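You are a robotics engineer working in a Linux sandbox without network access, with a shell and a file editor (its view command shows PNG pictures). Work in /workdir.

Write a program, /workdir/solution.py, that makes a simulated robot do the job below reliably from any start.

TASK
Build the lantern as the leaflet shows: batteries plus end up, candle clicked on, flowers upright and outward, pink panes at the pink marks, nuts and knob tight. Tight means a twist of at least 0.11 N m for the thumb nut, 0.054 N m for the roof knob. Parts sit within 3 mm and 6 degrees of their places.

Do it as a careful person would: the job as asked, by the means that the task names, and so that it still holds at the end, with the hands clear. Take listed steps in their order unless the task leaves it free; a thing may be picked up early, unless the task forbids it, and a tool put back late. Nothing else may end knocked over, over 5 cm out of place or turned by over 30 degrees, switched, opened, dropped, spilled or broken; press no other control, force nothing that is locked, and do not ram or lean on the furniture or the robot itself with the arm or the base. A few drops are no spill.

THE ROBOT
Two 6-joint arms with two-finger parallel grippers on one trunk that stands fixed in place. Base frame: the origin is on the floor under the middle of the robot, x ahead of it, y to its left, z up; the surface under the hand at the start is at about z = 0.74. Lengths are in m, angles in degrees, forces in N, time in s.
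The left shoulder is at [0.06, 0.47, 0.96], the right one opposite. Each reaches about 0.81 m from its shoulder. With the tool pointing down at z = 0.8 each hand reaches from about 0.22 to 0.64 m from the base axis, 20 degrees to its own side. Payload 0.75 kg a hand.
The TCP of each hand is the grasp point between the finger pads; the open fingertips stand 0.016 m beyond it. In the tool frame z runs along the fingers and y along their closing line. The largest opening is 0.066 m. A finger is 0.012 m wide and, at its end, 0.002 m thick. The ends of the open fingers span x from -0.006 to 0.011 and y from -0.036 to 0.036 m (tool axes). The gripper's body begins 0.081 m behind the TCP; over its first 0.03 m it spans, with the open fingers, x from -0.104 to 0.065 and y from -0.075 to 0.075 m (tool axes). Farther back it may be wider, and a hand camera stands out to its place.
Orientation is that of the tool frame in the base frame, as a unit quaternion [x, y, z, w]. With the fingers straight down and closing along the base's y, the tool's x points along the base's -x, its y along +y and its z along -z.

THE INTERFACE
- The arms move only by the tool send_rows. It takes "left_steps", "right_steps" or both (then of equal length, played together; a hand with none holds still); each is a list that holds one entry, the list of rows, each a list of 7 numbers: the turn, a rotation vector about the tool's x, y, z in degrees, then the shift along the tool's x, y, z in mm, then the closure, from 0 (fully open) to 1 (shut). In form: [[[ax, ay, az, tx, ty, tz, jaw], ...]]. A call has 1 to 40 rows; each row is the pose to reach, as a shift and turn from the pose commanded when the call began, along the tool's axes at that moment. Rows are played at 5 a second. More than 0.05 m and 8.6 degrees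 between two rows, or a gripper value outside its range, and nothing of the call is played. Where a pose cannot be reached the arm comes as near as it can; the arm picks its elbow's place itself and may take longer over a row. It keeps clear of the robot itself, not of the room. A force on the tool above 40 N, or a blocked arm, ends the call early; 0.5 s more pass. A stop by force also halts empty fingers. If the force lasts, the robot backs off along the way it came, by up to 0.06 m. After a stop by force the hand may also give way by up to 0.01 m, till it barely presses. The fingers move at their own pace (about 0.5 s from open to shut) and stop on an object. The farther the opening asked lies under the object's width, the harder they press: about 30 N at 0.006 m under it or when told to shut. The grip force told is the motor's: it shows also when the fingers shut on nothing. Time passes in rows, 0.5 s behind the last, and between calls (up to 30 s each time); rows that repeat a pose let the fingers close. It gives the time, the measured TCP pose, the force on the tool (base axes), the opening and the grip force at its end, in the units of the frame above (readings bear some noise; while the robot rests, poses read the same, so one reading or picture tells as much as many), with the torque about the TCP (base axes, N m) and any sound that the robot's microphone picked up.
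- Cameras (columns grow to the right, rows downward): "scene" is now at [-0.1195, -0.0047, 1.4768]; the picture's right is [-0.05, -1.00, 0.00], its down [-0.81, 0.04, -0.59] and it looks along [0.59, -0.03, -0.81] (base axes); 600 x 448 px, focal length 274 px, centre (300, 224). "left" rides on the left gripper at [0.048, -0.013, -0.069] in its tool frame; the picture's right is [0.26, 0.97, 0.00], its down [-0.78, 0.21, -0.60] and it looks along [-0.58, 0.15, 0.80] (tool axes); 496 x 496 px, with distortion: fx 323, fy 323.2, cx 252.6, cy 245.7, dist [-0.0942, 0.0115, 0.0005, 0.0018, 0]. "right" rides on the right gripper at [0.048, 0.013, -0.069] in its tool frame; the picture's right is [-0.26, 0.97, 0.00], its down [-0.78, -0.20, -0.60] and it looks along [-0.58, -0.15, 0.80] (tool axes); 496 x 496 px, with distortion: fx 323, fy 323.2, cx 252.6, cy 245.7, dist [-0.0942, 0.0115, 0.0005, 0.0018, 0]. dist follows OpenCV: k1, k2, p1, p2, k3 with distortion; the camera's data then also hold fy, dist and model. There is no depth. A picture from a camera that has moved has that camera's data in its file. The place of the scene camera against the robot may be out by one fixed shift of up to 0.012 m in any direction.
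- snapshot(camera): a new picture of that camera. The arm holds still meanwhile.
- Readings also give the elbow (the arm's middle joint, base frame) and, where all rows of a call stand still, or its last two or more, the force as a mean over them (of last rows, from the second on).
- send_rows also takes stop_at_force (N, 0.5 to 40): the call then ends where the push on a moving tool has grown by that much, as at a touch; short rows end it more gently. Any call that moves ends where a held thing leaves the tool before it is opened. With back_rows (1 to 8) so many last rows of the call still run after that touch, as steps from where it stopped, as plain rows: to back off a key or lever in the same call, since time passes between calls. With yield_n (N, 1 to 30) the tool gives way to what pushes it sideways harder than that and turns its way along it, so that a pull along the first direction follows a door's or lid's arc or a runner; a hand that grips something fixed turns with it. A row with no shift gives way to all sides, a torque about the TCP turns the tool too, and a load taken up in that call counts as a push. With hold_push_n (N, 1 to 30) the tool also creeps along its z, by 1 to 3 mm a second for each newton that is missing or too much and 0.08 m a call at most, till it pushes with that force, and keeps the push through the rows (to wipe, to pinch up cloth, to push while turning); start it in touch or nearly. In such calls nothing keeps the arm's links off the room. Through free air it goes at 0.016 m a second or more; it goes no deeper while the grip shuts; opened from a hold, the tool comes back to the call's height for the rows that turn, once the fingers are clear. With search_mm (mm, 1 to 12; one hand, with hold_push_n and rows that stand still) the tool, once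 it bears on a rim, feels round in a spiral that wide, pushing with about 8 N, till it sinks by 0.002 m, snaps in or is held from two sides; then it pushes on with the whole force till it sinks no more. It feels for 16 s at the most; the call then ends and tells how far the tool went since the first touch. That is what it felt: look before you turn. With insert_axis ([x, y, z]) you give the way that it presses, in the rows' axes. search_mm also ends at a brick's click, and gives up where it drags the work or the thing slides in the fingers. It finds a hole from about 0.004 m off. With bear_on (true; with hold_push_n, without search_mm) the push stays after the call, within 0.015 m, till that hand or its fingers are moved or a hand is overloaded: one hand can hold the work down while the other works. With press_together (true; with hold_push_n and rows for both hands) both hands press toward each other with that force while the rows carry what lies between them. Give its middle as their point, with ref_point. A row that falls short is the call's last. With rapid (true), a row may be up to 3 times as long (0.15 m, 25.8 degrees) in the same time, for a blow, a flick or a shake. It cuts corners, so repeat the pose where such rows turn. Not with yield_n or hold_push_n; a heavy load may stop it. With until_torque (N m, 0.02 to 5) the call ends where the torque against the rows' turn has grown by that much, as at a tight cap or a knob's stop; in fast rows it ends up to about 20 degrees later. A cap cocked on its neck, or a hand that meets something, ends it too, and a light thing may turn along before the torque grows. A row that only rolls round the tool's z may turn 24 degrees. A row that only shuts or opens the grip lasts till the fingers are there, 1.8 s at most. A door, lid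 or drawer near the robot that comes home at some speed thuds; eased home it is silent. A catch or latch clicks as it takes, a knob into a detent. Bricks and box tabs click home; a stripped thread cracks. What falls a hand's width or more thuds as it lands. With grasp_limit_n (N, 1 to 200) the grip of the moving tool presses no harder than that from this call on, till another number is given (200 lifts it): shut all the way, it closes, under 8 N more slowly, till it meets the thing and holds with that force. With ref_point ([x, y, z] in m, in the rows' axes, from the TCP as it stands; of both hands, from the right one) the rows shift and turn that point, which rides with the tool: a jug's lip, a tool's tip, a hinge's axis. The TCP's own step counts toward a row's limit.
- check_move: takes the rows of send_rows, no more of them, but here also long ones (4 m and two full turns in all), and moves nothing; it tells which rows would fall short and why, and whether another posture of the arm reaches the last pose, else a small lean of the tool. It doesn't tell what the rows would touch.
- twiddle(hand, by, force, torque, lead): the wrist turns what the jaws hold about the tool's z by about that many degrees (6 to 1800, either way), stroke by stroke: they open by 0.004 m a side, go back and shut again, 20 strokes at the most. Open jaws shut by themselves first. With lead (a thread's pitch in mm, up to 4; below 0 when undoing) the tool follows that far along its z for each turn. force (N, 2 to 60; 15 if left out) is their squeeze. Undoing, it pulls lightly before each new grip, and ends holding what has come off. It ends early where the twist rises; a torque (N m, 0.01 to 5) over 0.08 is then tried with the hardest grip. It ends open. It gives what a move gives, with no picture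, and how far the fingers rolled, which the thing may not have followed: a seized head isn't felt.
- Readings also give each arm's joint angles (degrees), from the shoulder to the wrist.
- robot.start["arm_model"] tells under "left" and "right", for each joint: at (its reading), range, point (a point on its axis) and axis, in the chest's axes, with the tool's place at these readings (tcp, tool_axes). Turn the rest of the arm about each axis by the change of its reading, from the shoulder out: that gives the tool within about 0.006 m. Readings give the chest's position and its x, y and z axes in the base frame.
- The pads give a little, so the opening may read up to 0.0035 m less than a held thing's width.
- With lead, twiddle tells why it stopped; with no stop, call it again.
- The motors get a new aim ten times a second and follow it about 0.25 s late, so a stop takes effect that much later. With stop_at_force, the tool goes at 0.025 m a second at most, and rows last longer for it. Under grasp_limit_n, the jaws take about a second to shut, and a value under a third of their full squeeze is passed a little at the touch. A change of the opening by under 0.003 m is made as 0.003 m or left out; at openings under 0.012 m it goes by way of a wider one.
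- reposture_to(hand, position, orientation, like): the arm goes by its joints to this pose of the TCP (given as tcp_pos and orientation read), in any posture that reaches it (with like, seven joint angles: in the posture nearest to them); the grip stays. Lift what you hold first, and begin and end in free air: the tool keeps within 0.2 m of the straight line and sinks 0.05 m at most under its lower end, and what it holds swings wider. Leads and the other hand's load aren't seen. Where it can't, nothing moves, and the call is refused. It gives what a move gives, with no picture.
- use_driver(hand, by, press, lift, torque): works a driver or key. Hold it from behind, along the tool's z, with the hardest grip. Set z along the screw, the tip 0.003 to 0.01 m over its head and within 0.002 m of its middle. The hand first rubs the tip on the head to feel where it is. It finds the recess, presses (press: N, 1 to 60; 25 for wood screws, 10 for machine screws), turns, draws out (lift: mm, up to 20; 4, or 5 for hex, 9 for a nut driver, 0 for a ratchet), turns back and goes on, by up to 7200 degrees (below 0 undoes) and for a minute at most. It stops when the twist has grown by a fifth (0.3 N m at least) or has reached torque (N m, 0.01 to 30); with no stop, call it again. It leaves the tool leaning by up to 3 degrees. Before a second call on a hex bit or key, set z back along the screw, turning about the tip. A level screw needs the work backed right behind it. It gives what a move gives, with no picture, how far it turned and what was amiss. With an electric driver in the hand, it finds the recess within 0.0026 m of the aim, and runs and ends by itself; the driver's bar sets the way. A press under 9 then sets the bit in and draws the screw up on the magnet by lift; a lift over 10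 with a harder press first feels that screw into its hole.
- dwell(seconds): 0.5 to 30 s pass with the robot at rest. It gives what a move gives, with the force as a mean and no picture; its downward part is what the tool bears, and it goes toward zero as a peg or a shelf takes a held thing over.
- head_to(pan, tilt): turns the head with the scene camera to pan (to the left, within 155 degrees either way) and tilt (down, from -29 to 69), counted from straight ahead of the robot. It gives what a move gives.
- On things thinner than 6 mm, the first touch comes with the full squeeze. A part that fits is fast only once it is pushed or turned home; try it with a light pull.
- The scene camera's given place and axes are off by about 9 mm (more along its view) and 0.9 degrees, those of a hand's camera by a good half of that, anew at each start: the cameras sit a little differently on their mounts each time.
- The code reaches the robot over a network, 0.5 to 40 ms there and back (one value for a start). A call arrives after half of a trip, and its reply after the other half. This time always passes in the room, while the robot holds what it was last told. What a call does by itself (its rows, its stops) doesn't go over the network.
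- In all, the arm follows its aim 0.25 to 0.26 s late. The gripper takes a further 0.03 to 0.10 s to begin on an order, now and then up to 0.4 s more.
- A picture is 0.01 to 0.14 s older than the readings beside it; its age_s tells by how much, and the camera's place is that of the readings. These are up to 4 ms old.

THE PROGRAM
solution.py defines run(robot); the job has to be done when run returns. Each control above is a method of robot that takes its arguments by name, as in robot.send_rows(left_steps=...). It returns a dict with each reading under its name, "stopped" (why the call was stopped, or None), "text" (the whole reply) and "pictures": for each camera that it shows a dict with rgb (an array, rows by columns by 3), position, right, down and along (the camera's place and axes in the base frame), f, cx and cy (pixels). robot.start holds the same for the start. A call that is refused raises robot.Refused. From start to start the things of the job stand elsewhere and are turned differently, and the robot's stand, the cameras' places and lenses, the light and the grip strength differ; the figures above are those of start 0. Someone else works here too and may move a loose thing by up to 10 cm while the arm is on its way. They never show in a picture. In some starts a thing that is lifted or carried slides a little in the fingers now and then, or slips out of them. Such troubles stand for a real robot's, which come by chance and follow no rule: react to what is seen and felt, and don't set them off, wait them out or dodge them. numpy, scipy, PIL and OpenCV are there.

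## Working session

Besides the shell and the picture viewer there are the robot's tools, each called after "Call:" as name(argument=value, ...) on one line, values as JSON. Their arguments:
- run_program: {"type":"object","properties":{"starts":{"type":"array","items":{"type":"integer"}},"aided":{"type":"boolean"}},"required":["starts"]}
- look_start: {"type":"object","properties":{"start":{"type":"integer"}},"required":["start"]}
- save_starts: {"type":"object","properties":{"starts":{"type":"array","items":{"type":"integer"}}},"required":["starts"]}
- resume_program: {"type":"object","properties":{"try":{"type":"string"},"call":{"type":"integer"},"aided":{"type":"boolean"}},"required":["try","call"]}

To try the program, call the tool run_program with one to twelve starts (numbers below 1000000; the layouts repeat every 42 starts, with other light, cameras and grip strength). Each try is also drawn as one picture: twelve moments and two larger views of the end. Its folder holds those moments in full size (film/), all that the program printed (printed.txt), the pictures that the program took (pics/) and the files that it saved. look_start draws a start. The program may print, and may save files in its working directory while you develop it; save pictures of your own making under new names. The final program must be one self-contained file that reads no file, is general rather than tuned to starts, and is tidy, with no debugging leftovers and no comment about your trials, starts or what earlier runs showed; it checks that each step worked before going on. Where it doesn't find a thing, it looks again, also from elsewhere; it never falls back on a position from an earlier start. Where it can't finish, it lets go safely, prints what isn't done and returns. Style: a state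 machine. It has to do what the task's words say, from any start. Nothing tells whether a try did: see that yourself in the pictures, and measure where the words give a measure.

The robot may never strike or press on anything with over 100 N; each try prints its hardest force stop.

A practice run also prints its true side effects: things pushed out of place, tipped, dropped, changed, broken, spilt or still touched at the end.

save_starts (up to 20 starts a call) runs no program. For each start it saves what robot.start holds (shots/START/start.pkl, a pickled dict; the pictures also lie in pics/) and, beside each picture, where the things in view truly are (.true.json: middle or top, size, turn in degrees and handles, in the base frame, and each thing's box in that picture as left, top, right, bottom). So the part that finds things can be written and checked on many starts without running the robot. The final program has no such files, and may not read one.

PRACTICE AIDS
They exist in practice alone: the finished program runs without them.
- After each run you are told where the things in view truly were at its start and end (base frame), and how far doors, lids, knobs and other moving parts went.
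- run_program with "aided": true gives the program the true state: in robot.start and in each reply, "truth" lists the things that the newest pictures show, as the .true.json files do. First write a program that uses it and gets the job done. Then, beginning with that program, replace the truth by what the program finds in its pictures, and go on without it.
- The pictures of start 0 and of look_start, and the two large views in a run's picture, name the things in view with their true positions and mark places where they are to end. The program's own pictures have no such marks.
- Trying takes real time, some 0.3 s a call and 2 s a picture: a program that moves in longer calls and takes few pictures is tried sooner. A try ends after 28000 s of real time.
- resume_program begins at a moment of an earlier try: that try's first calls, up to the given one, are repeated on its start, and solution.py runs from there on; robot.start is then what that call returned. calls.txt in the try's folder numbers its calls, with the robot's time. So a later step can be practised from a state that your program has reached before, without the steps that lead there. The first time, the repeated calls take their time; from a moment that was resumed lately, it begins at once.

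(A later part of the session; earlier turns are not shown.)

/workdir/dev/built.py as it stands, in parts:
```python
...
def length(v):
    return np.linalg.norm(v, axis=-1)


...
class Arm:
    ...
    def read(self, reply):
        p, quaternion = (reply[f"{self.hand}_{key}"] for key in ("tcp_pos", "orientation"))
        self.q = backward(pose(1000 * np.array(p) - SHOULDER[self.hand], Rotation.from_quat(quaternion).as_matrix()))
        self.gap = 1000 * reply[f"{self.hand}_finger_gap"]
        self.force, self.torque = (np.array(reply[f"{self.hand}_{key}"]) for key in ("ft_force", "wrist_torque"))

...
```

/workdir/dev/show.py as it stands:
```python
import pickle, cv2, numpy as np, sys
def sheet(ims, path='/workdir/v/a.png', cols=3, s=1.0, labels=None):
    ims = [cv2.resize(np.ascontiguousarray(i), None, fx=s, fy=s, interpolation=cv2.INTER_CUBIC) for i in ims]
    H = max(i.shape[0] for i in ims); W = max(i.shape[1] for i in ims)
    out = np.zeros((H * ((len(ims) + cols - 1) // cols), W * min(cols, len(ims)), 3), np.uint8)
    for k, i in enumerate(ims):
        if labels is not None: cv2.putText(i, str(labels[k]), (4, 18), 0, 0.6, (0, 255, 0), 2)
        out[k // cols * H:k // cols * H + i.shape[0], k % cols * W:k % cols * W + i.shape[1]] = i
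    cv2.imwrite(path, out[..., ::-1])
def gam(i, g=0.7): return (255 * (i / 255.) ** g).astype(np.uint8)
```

```bash
cd /workdir/dev; cat > lifts.py <<'E'
from harness import *
import re
for d in sorted(glob.glob('/workdir/runs/04[34]_start*')):
    log=pickle.load(open(d+'/log.pkl','rb')); txt=open(d+'/printed.txt').read()
    marks=[(int(m[1]),m[2],m[3]) for m in re.finditer(r'^\[(\d+)\] (\w+) ?(.*)$',txt,re.M)]
    out=[]
    for (n,s,k),(n2,_,_) in zip(marks,marks[1:]):
        if s!='pick': continue
        L=[e for e in log if n<e[0]<=n2]
        for i,(m,name,r,kw) in enumerate(L[:-1]):
            if kw.get('grasp_limit_n'):
                h='left' if 'left_steps' in kw else 'right'
                r2=L[i+1][2]; dz=1e3*(np.array(r2[h+'_tcp_pos'])-r[h+'_tcp_pos']); want=length(np.array(L[i+1][3][h+'_steps'][0][-1][3:6])) if h+'_steps' in L[i+1][3] else 0
                if dz[2]<want-12: out.append(f"   {m} {k} {h} rise {dz.round(1)} want {want:.0f} F0 {r[h+'_ft_force']} F1 {r2[h+'_ft_force']}")
    print(d[-12:],len([1 for m in marks if m[1]=='pick'])); print('\n'.join(out)) if out else 0
E
python lifts.py
```

```text
/043_start45 15
   77 battery holder right rise [-2.9 -1.  30.1] want 45 F0 [-0.7, -0.1, 1.5] F1 [-0.3, -0.8, -5.2]
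   233 corner post left rise [ 0.7  0.4 29.5] want 45 F0 [-3.3, 2.9, 3.1] F1 [1.8, -2.2, -5.6]
   337 corner post left rise [-0.3  1.2 30.5] want 51 F0 [-2.9, 2.7, 3.3] F1 [1.0, -1.0, -5.1]
   364 corner post left rise [-0.3  1.6 31. ] want 53 F0 [-5.8, 5.0, 2.3] F1 [1.3, -2.1, -5.2]
   410 corner post left rise [-1.4  0.1 32.2] want 56 F0 [0.4, -2.0, 5.0] F1 [3.1, -1.9, -4.8]
   553 blue pane right rise [ 0.9  0.1 32. ] want 47 F0 [-8.8, -5.1, 0.8] F1 [-0.6, 1.0, -4.3]
   649 pink pane right rise [-2.4  0.4 29.2] want 48 F0 [-11.0, -1.8, 1.7] F1 [0.6, 0.1, -5.0]
/043_start47 3
   243 battery left rise [-0.1  0.7 28.6] want 47 F0 [-1.5, 3.1, 2.4] F1 [-0.1, -0.1, -4.2]
   325 battery left rise [ 0.6 -1.6 33.5] want 51 F0 [2.3, 0.5, 5.8] F1 [4.8, -2.0, -4.2]
/043_start51 24
   79 battery holder right rise [-1.6  1.1 30. ] want 47 F0 [-3.3, -3.1, 4.2] F1 [0.3, 0.7, -4.3]
   177 pink pane right rise [-0.9  0.7 29.8] want 49 F0 [-6.8, -2.8, 1.0] F1 [0.2, 0.5, -3.9]
   226 battery right rise [ 0.4 -0.6 27.5] want 49 F0 [-10.3, -6.1, 4.2] F1 [12.4, 6.8, -5.2]
   300 battery right rise [ 0.4  0.3 33.5] want 49 F0 [-3.0, -2.2, 3.3] F1 [1.6, 1.3, -4.8]
   348 candle right rise [-0.1  0.1 30.7] want 43 F0 [0.7, 1.8, 2.9] F1 [3.8, 3.9, -5.0]
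   388 corner post left rise [-1.9  0.2 29.8] want 48 F0 [-2.4, 0.3, 2.7] F1 [0.9, 0.0, -5.2]
   437 corner post left rise [-1.4  1.4 30.8] want 44 F0 [-7.5, 4.4, 4.7] F1 [4.3, -3.3, -5.9]
   528 corner post left rise [ 0.3  0.9 29.7] want 50 F0 [-3.6, 1.9, 1.4] F1 [0.9, -0.2, -5.1]
   571 corner post left rise [-1.2  2.2 29.5] want 43 F0 [-4.1, 1.5, 3.9] F1 [3.5, -3.3, -5.9]
   680 blue pane right rise [ 0.2  0.1 30.7] want 47 F0 [-8.2, -5.6, 0.7] F1 [2.5, 0.8, -4.0]
   725 blue pane right rise [ 0.4  1.  32.1] want 48 F0 [-3.2, -0.7, 3.8] F1 [11.1, -1.0, -5.3]
   770 pink pane right rise [-2.1 -0.9 28.8] want 50 F0 [-9.2, -2.0, 1.0] F1 [1.9, 1.1, -3.7]
   865 thumb nut right rise [-9.2  1.5 24.9] want 41 F0 [8.0, -3.3, 19.0] F1 [4.4, 2.0, -5.4]
/043_start54 3
   129 corner post left rise [ 1.1  0.6 29.7] want 47 F0 [-6.6, 5.4, -0.2] F1 [1.0, -0.5, -5.9]
   164 battery left rise [ 1.1 -0.9 30.6] want 49 F0 [-7.7, 6.4, 1.9] F1 [7.9, -7.2, -4.2]
/043_start73 20
   69 battery holder right rise [-1.3 -2.5 30.2] want 44 F0 [0.0, 1.9, 6.9] F1 [0.6, -0.3, -4.6]
   105 battery right rise [ 0.4 -2.7 31.8] want 45 F0 [1.2, 1.7, 6.5] F1 [0.2, -0.6, -4.9]
   142 battery left rise [ 0.2  1.1 28.8] want 45 F0 [-2.5, 2.9, 2.6] F1 [1.5, -1.0, -4.7]
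   223 corner post left rise [-0.9  0.  33.2] want 47 F0 [-4.2, 0.5, 1.3] F1 [1.3, 0.8, -5.5]
   267 corner post left rise [ 0.3  0.2 32.2] want 50 F0 [2.0, 1.0, 3.3] F1 [3.9, -1.0, -3.8]
   320 corner post left rise [ 0.3 -1.2 34.1] want 48 F0 [-3.0, 4.0, 3.1] F1 [3.0, -0.7, -5.1]
   365 corner post left rise [-0.9  1.4 31.3] want 50 F0 [-3.6, 4.0, 2.1] F1 [0.9, -1.4, -4.9]
   409 pink pane right rise [-1.7 -0.7 28.5] want 43 F0 [-6.0, -5.7, 2.0] F1 [-0.3, -0.6, -3.6]
   461 blue pane right rise [ 0.4  0.9 31.4] want 46 F0 [1.8, 2.0, 5.1] F1 [0.8, 0.2, -3.7]
   505 blue pane right rise [-1.2 -0.9 31.2] want 47 F0 [0.2, -1.3, 4.5] F1 [0.0, 0.5, -4.2]
/043_start75 20
   78 battery holder right rise [-2.2  0.9 25.8] want 48 F0 [-5.9, -0.8, 1.0] F1 [1.5, 1.1, -4.7]
   114 battery right rise [ 0.7 -1.3 29.8] want 48 F0 [-2.5, -7.2, 1.7] F1 [0.9, 1.1, -4.8]
   147 battery right rise [-2.  -0.5 26.6] want 47 F0 [-3.4, -2.5, 2.3] F1 [9.1, 5.5, -4.8]
   311 corner post left rise [-1.6  0.3 31.2] want 44 F0 [-1.7, 2.2, 3.9] F1 [7.3, -1.5, -4.1]
   375 corner post left rise [-0.4  1.1 30.1] want 47 F0 [-3.5, 2.6, 2.2] F1 [0.3, -1.1, -4.8]
   417 corner post left rise [ 0.2  1.5 30.6] want 48 F0 [-4.5, 4.6, 1.7] F1 [0.9, -0.9, -4.8]
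   559 blue pane right rise [ 0.1  0.4 31.9] want 50 F0 [-1.3, -0.6, 4.0] F1 [1.8, -0.8, -4.9]
   696 top frame right rise [-1.1 -1.5 30.6] want 47 F0 [-5.7, -5.7, 0.6] F1 [0.5, 0.5, -5.5]
/043_start82 8
   75 blue pane right rise [-1.9  1.5 29.2] want 49 F0 [-2.9, -1.1, 3.8] F1 [1.0, -0.4, -4.1]
   110 battery holder right rise [-0.7 -1.2 27.1] want 43 F0 [-6.0, 0.4, 2.2] F1 [6.7, 1.0, -6.3]
   256 battery left rise [-0.9  0.7 28.7] want 46 F0 [-7.0, 4.4, 1.9] F1 [-0.3, -0.6, -4.2]
   354 corner post left rise [-1.3  0.1 31.4] want 49 F0 [-5.3, 0.9, 2.3] F1 [0.4, -0.7, -5.2]
   404 corner post left rise [-1.7  2.3 29.3] want 43 F0 [-4.9, 3.5, 2.3] F1 [6.1, -4.0, -5.4]
/043_start83 21
   107 battery left rise [ 0.1  1.4 29.8] want 46 F0 [-5.3, 3.3, 1.8] F1 [-0.2, 0.1, -4.3]
   153 corner post left rise [-0.1  2.7 28.1] want 51 F0 [-5.9, 4.9, 2.0] F1 [1.2, -1.2, -5.3]
   186 corner post left rise [-1.2  2.4 31.1] want 50 F0 [-4.6, 3.4, 1.9] F1 [1.6, -1.6, -5.1]
   218 battery left rise [-1.9  3.3 25.3] want 43 F0 [-5.0, 5.3, 4.6] F1 [6.8, -5.9, -6.1]
   254 candle right rise [ 0.5  0.6 33.1] want 48 F0 [0.0, 0.1, 5.3] F1 [-1.1, -0.3, -4.9]
   293 corner post left rise [ 1.6 -0.5 32.1] want 50 F0 [1.2, 0.1, 4.5] F1 [1.3, 0.4, -4.6]
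   381 corner post left rise [-1.7  3.5 30.6] want 44 F0 [-6.2, 2.8, 2.3] F1 [5.3, -4.5, -5.7]
   471 pink pane right rise [ 0.7  1.  31.9] want 53 F0 [4.2, -0.6, 5.3] F1 [0.8, 0.6, -5.7]
   563 blue pane right rise [ 0.5  0.6 33.3] want 53 F0 [-1.5, 0.2, 4.9] F1 [0.1, 0.3, -4.5]
   656 pink pane right rise [-0.9  0.6 30.6] want 51 F0 [-10.4, -2.5, 1.1] F1 [3.3, 0.6, -2.9]
044_start101 19
   143 battery left rise [ 0.7  0.2 33. ] want 50 F0 [-2.2, 2.7, 2.2] F1 [2.0, -1.1, -5.2]
   477 corner post left rise [-1.7  0.5 29.5] want 46 F0 [-8.1, 0.2, 3.7] F1 [10.5, -1.3, -4.8]
   535 corner post left rise [ 0.3  0.7 29.6] want 46 F0 [-4.6, 3.4, 3.2] F1 [3.1, -3.4, -4.5]
   582 corner post left rise [-0.2  1.1 31.5] want 49 F0 [-4.6, 4.5, 2.5] F1 [6.3, -6.0, -4.4]
   644 pink pane right rise [-0.9 -1.3 29.7] want 48 F0 [-6.6, -1.4, 0.0] F1 [0.6, 0.8, -5.1]
   804 blue pane right rise [ 0.8  0.6 32.1] want 48 F0 [-7.3, -5.4, 0.2] F1 [4.3, 2.2, -3.9]
   856 blue pane right rise [-3.  -0.6  0.3] want 32 F0 [5.4, -0.1, 0.4] F1 [30.0, -3.3, -16.2]
   935 pink pane right rise [ 0.   0.4 34. ] want 53 F0 [0.5, -0.6, 2.5] F1 [0.3, -0.1, -3.8]
044_start107 19
   68 battery holder right rise [-0.8 -1.1 30.2] want 46 F0 [-0.9, -0.1, 6.5] F1 [0.7, 0.7, -4.5]
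   104 battery left rise [-1.7  0.9 30.7] want 43 F0 [0.6, 0.5, 5.5] F1 [0.0, 0.9, -5.1]
   147 battery left rise [ 0.4 -0.5 31.3] want 52 F0 [-8.3, 3.0, 3.4] F1 [5.6, -2.1, -3.4]
   223 corner post left rise [ 0.1  0.  33.3] want 48 F0 [0.0, 0.3, 3.2] F1 [0.2, -0.2, -5.1]
   267 corner post left rise [ 0.3  0.8 32.1] want 51 F0 [2.2, 0.6, 4.1] F1 [1.2, -0.1, -4.4]
   309 corner post left rise [-1.4 -0.4 32.9] want 47 F0 [-6.2, 1.2, 2.2] F1 [1.5, 0.1, -3.7]
   393 pink pane right rise [-0.2  0.1 29.5] want 49 F0 [0.1, 0.6, 4.7] F1 [1.4, 1.3, -4.1]
   443 blue pane right rise [ 1.2 -2.3 30.7] want 45 F0 [-3.1, -1.5, 4.2] F1 [1.4, 0.1, -4.6]
   547 pink pane right rise [-1.3 -0.6 31.7] want 47 F0 [-4.8, -2.2, 1.0] F1 [1.6, 0.5, -4.5]
   628 thumb nut left rise [-0.6  0.8 29.8] want 44 F0 [-2.9, 6.3, 3.7] F1 [4.3, -6.8, -6.6]
   1421 roof left rise [ 0.   0.4 31.9] want 48 F0 [-3.1, 0.6, 2.3] F1 [4.3, -0.5, -4.5]
044_start110 19
   139 battery right rise [ 1.7 -2.2 28.3] want 51 F0 [-2.9, -8.8, 1.0] F1 [1.7, 3.5, -4.0]
   214 corner post left rise [-2.2  0.2 28.9] want 46 F0 [-3.4, 1.1, 1.1] F1 [1.1, -1.2, -3.2]
   259 corner post left rise [-0.5  0.2 30.7] want 45 F0 [-6.7, 1.6, 2.1] F1 [7.5, -2.6, -5.2]
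   317 corner post left rise [-1.3  1.1 28.3] want 48 F0 [-3.3, 2.5, 1.8] F1 [1.3, -0.9, -4.9]
   362 corner post right rise [-0.4 -0.4 25. ] want 53 F0 [-7.9, -9.9, 0.7] F1 [2.1, 2.6, -4.6]
   405 pink pane right rise [-0.6 -0.5 31.4] want 48 F0 [2.9, 4.2, 5.6] F1 [2.6, 2.5, -4.2]
   450 blue pane right rise [-0.1 -2.8 31.3] want 46 F0 [-0.4, 1.8, 6.6] F1 [0.6, 0.1, -5.4]
   495 blue pane right rise [ 0.5 -0.1 32. ] want 48 F0 [0.3, -1.2, 3.3] F1 [2.1, -0.5, -4.6]
   547 pink pane right rise [-1.1  0.  32.8] want 47 F0 [-0.9, -1.2, 1.8] F1 [1.6, 0.9, -4.5]
   1499 roof left rise [-0.2  0.  29.6] want 46 F0 [-4.5, 2.7, 2.4] F1 [6.8, -4.0, -6.8]
044_start114 20
   200 battery right rise [-1.2 -0.7 29.8] want 44 F0 [-3.7, -1.5, 2.6] F1 [0.9, -0.2, -5.1]
   270 corner post left rise [ 0.   1.8 31.2] want 43 F0 [-5.1, 4.0, 4.3] F1 [3.8, -4.6, -4.9]
   309 battery left rise [-1.5  1.4 30.5] want 46 F0 [-5.4, 4.7, 2.3] F1 [7.4, -8.8, -4.4]
   404 corner post left rise [-1.  -0.7 30.3] want 45 F0 [-2.5, 4.7, 2.5] F1 [2.8, -4.1, -5.7]
   574 corner post left rise [-1.1 -0.7 32.7] want 46 F0 [-1.7, 1.0, 4.2] F1 [6.0, 0.3, -4.2]
   616 pink pane right rise [ 1.7  0.  32.6] want 52 F0 [-0.4, -0.2, 3.5] F1 [1.2, 1.1, -3.5]
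   682 blue pane right rise [-0.2  0.5 32.8] want 45 F0 [-1.5, -0.2, 2.5] F1 [1.6, 0.3, -5.0]
   728 blue pane right rise [-0.2  1.1 29.1] want 45 F0 [1.5, -0.8, 3.6] F1 [7.3, -0.8, -4.3]
   775 pink pane right rise [-1.3 -0.3 29.9] want 48 F0 [-3.8, -2.4, 3.5] F1 [0.0, 0.8, -4.5]
044_start119 19
   140 battery left rise [ 1.   1.  31.3] want 46 F0 [-2.0, 5.6, 1.4] F1 [1.2, 0.3, -4.3]
   174 candle right rise [-2.  -1.  30.7] want 44 F0 [-1.3, -1.0, 2.0] F1 [0.5, -0.2, -6.0]
   215 corner post left rise [-1.5 -0.1 31. ] want 47 F0 [-5.5, -0.2, 1.9] F1 [0.8, -0.1, -6.1]
   256 corner post left rise [-1.   1.  30.4] want 45 F0 [-6.1, 3.8, 4.1] F1 [5.0, -4.8, -6.2]
   360 corner post left rise [-0.2  1.1 30.8] want 45 F0 [-4.2, 2.8, 2.1] F1 [3.3, -3.0, -3.9]
   399 pink pane right rise [-1.5 -0.3 30.2] want 48 F0 [-8.7, -4.7, 1.1] F1 [0.7, 0.9, -5.2]
   462 blue pane right rise [ 0.8  1.  32.4] want 49 F0 [-4.0, -2.5, 4.0] F1 [0.0, -0.3, -3.6]
   508 blue pane right rise [-3.2  0.3  1.5] want 46 F0 [-4.9, 0.7, 2.7] F1 [26.0, -1.0, -19.3]
   1182 thumb nut right rise [ 2.5  2.  33.7] want 47 F0 [-0.9, -2.1, 4.3] F1 [0.8, -0.2, -4.7]
   1645 roof knob right rise [-0.3 -0.6 32.8] want 47 F0 [3.0, 1.1, 3.6] F1 [0.9, -0.5, -5.1]
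044_start122 20
   103 battery left rise [-2.4  0.2 28.6] want 46 F0 [-1.5, 1.1, 2.2] F1 [-0.8, -0.4, -5.4]
   144 corner post left rise [-0.1  0.2 29.6] want 51 F0 [-6.8, 3.8, 0.9] F1 [1.1, -1.4, -5.1]
   175 battery left rise [-1.  -0.4 28. ] want 48 F0 [-6.5, 3.8, 1.8] F1 [10.5, -4.7, -5.8]
   207 candle right rise [-0.1  0.4 31.4] want 44 F0 [-1.8, 0.1, 4.8] F1 [4.7, 6.3, -5.0]
   311 corner post left rise [ 1.2  0.4 32.8] want 53 F0 [-3.2, -0.3, 4.9] F1 [3.7, -0.2, -4.7]
   370 corner post left rise [-1.2  0.8 30.1] want 44 F0 [-6.1, 3.3, 3.3] F1 [5.1, -4.2, -5.5]
   470 pink pane right rise [-2.4 -0.9 29. ] want 47 F0 [-4.6, -2.6, 1.8] F1 [0.5, 0.6, -5.7]
   584 blue pane right rise [-5.7  0.1  2.5] want 47 F0 [3.3, -2.1, 3.3] F1 [19.9, 0.2, -19.2]
   634 pink pane right rise [-2.1 -0.3 30.6] want 52 F0 [-10.3, -3.3, 1.8] F1 [2.4, 0.5, -4.5]
   680 top frame left rise [-0.5  0.8 31.8] want 45 F0 [-2.0, 0.0, 3.5] F1 [6.7, -1.3, -5.7]
   720 thumb nut right rise [-2.9  1.6 25.5] want 47 F0 [6.0, 0.6, 15.9] F1 [6.9, 6.3, -5.7]
044_start123 20
   143 corner post left rise [ 0.2  0.6 27.2] want 47 F0 [-5.8, 4.7, 1.6] F1 [1.3, -0.3, -5.4]
   180 battery left rise [ 0.2 -0.2 29.6] want 53 F0 [-5.1, 3.9, 2.4] F1 [4.5, -2.1, -4.6]
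   214 candle right rise [ 0.1 -0.3 29.6] want 42 F0 [-0.8, -1.5, 3.8] F1 [2.9, 4.1, -5.7]
   310 corner post left rise [ 0.8 -0.7 34.1] want 48 F0 [-5.2, 0.4, 1.7] F1 [1.1, -0.3, -5.3]
   502 blue pane right rise [ 0.1 -0.8 32.5] want 48 F0 [-0.6, 0.7, 5.0] F1 [3.6, 1.8, -3.3]
   598 pink pane right rise [-0.7 -2.1 31. ] want 48 F0 [-6.5, -2.5, 3.6] F1 [2.3, 0.4, -4.9]
/044_start86 21
   465 battery left rise [-1.  -0.3 29.5] want 50 F0 [-11.4, 4.3, 1.1] F1 [2.7, -1.7, -4.6]
   498 candle right rise [-0.4 -0.4 31.4] want 44 F0 [-0.5, -0.8, 3.5] F1 [0.3, -0.2, -4.9]
   554 corner post left rise [-1.1 -0.6 30.9] want 52 F0 [-2.6, 5.8, 1.4] F1 [1.1, -1.1, -5.3]
   598 corner post left rise [ 0.3 -0.3 32.9] want 51 F0 [-2.0, 0.6, 5.4] F1 [1.2, -0.6, -5.0]
   838 corner post right rise [  0.7  -1.4 138.9] want 158 F0 [-7.9, -6.7, -0.4] F1 [0.8, 0.1, -5.0]
   928 corner post left rise [-1.7  2.  31.5] want 49 F0 [-5.9, 5.2, 1.6] F1 [1.4, -1.1, -4.7]
   972 pink pane right rise [-0.1 -1.  29.4] want 51 F0 [0.1, -0.1, 3.2] F1 [0.3, -0.2, -4.6]
   1041 blue pane right rise [ 0.5  0.3 31.5] want 48 F0 [-0.3, 0.6, 4.8] F1 [0.2, 0.7, -3.8]
   1090 blue pane right rise [-2.2  0.1 28.3] want 44 F0 [3.5, -1.0, 4.5] F1 [6.5, 0.9, -4.4]
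   1135 pink pane right rise [-0.8  0.1 31. ] want 47 F0 [-7.5, -2.2, 1.9] F1 [2.8, 0.8, -3.2]
/044_start89 19
   124 battery left rise [ 1.5  0.3 33.2] want 47 F0 [-0.2, -0.2, 3.0] F1 [0.2, -1.2, -3.8]
   162 battery right rise [-0.9 -0.7 28.6] want 43 F0 [-2.6, -4.9, 1.8] F1 [0.2, 0.0, -4.1]
   268 corner post left rise [ 0.4  0.2 32.6] want 49 F0 [-2.8, -0.2, 2.8] F1 [1.9, 1.0, -4.8]
   309 corner post left rise [ 1.4 -0.2 33.6] want 48 F0 [-3.4, 1.7, 1.5] F1 [1.1, -1.4, -3.8]
   352 corner post left rise [ 0.4  1.3 32.1] want 44 F0 [-5.6, 3.1, 3.5] F1 [3.9, -2.7, -5.5]
   395 corner post left rise [ 0.6 -0.5 32.7] want 45 F0 [-3.6, 4.3, 2.2] F1 [3.5, -5.4, -4.9]
   434 pink pane right rise [-0.9 -2.4 27. ] want 47 F0 [2.2, 1.2, 6.6] F1 [1.0, 0.3, -4.4]
   497 blue pane right rise [ 0.1  0.7 30.7] want 46 F0 [0.3, 0.6, 5.0] F1 [0.8, 2.7, -4.3]
   596 pink pane right rise [-2.6  0.7 30.8] want 47 F0 [-7.1, -2.4, 2.5] F1 [-0.2, -0.1, -4.3]
/044_start92 19
   68 battery holder right rise [ 0.1 -0.8 28.9] want 46 F0 [-0.8, -2.6, 1.9] F1 [1.2, 5.9, -6.1]
   141 battery right rise [-1.3  0.2 32.5] want 45 F0 [-4.0, -2.5, 2.4] F1 [1.2, 1.2, -4.2]
   218 corner post left rise [-0.9  1.4 28. ] want 45 F0 [-4.6, 1.0, 1.8] F1 [1.2, -0.1, -5.5]
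   260 corner post left rise [-0.1  0.6 31.4] want 45 F0 [-4.8, 2.7, 3.9] F1 [4.6, -3.5, -4.7]
   318 corner post left rise [-1.   1.1 29.6] want 48 F0 [-4.5, 5.0, 2.8] F1 [0.3, -0.2, -4.4]
   404 pink pane right rise [ 0.2  0.9 33.5] want 51 F0 [-5.3, -2.0, 2.3] F1 [1.0, 0.0, -3.9]
   494 blue pane right rise [ 2.2  0.5 34.5] want 52 F0 [-3.0, -1.2, 4.0] F1 [1.1, 0.9, -3.6]
   542 blue pane right rise [ 0.1  0.5 32.4] want 48 F0 [-1.2, 0.2, 3.3] F1 [6.2, -1.0, -4.0]
   587 pink pane right rise [-1.3 -0.4 29.3] want 47 F0 [-7.4, -1.5, 1.0] F1 [4.1, 0.7, -3.9]
   669 thumb nut right rise [-0.3 -1.  31.7] want 46 F0 [2.3, -0.5, 3.7] F1 [3.8, 5.2, -5.4]
   1744 roof left rise [-3.   1.8 29.8] want 44 F0 [-6.9, 1.3, 3.2] F1 [7.0, -3.1, -7.0]
/044_start96 22
   109 corner post left rise [-0.9  0.7 28.8] want 47 F0 [-6.9, 5.1, 1.1] F1 [1.0, -0.2, -4.7]
   139 battery left rise [-0.1 -0.6 29.2] want 52 F0 [-2.0, 0.9, 3.3] F1 [1.6, -1.3, -5.2]
   180 pink pane right rise [-1.1 -1.2 27.4] want 47 F0 [-5.9, -2.4, 0.8] F1 [1.3, 0.2, -4.0]
   290 battery right rise [ 1.3  2.1 32.3] want 52 F0 [1.2, 1.0, 6.4] F1 [-0.4, 0.2, -4.5]
   341 candle right rise [ 1.   0.5 31. ] want 43 F0 [-2.3, -2.0, 5.0] F1 [4.4, 7.2, -5.4]
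   439 corner post left rise [-1.3  0.  32.5] want 46 F0 [-5.6, 1.1, 1.8] F1 [0.1, -0.2, -4.5]
   571 pink pane right rise [ 0.6  0.2 31.9] want 53 F0 [1.5, 2.2, 6.0] F1 [0.8, 1.0, -4.2]
   682 blue pane right rise [-2.1  0.2 29.9] want 45 F0 [-2.1, -0.4, 3.8] F1 [6.0, -0.4, -4.0]
   732 pink pane right rise [-0.7 -0.3 31.3] want 50 F0 [-7.6, -1.8, 1.3] F1 [2.2, 0.6, -4.1]
/044_start98 23
   73 battery holder right rise [-0.6 -1.2 28.8] want 47 F0 [-2.5, -1.6, 4.1] F1 [0.2, 0.4, -4.5]
   129 battery holder right rise [-2.1 -1.9 28.3] want 43 F0 [-5.1, -5.4, 2.3] F1 [4.6, 6.8, -5.5]
   156 battery holder right rise [-1.7 -1.8 27.3] want 43 F0 [-3.5, -5.3, 3.3] F1 [5.7, 6.0, -5.5]
   183 battery holder right rise [-2.4  0.1 29.3] want 44 F0 [-5.3, -4.8, 2.5] F1 [4.8, 6.9, -6.2]
   219 battery right rise [ 0.2 -1.4 32.7] want 45 F0 [-5.6, -3.2, 1.4] F1 [0.3, -1.3, -4.4]
   256 battery right rise [-2.3 -2.5 32.1] want 45 F0 [0.0, -1.1, 2.3] F1 [-0.2, 0.0, -5.3]
   338 corner post left rise [ 0.8 -0.6 30.3] want 43 F0 [-3.9, 3.5, 2.5] F1 [4.1, -3.3, -7.5]
   383 corner post left rise [-4.  -0.6 26.9] want 46 F0 [-10.9, 1.6, 3.2] F1 [0.5, -0.5, -3.8]
   443 corner post left rise [ 0.8 -0.8 29.6] want 45 F0 [-4.6, 4.8, 2.2] F1 [5.5, -4.0, -5.0]
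   490 corner post left rise [-0.2  1.6 32.1] want 55 F0 [-3.8, 4.1, 1.2] F1 [-0.3, -0.9, -5.5]
   550 pink pane right rise [-0.5 -0.8 30.4] want 46 F0 [-8.0, -1.7, 0.0] F1 [1.5, 0.4, -4.6]
   704 blue pane right rise [-0.1  0.7 33.8] want 54 F0 [0.1, 0.1, 4.9] F1 [1.2, 0.6, -5.4]
   753 blue pane right rise [-3.8 -2.6  0.8] want 33 F0 [12.3, -1.8, 0.2] F1 [31.6, -3.8, -17.2]
   804 pink pane right rise [-2.7  0.7 32.6] want 53 F0 [-9.9, -2.1, 2.0] F1 [1.8, 0.7, -5.1]
   1742 thumb nut right rise [-2.8  5.  32.7] want 47 F0 [0.7, -3.3, 12.3] F1 [-0.3, 0.2, -5.0]
   1919 roof left rise [-1.2  3.1 28.8] want 43 F0 [-4.1, 4.4, 4.2] F1 [3.3, -4.0, -5.5]
```

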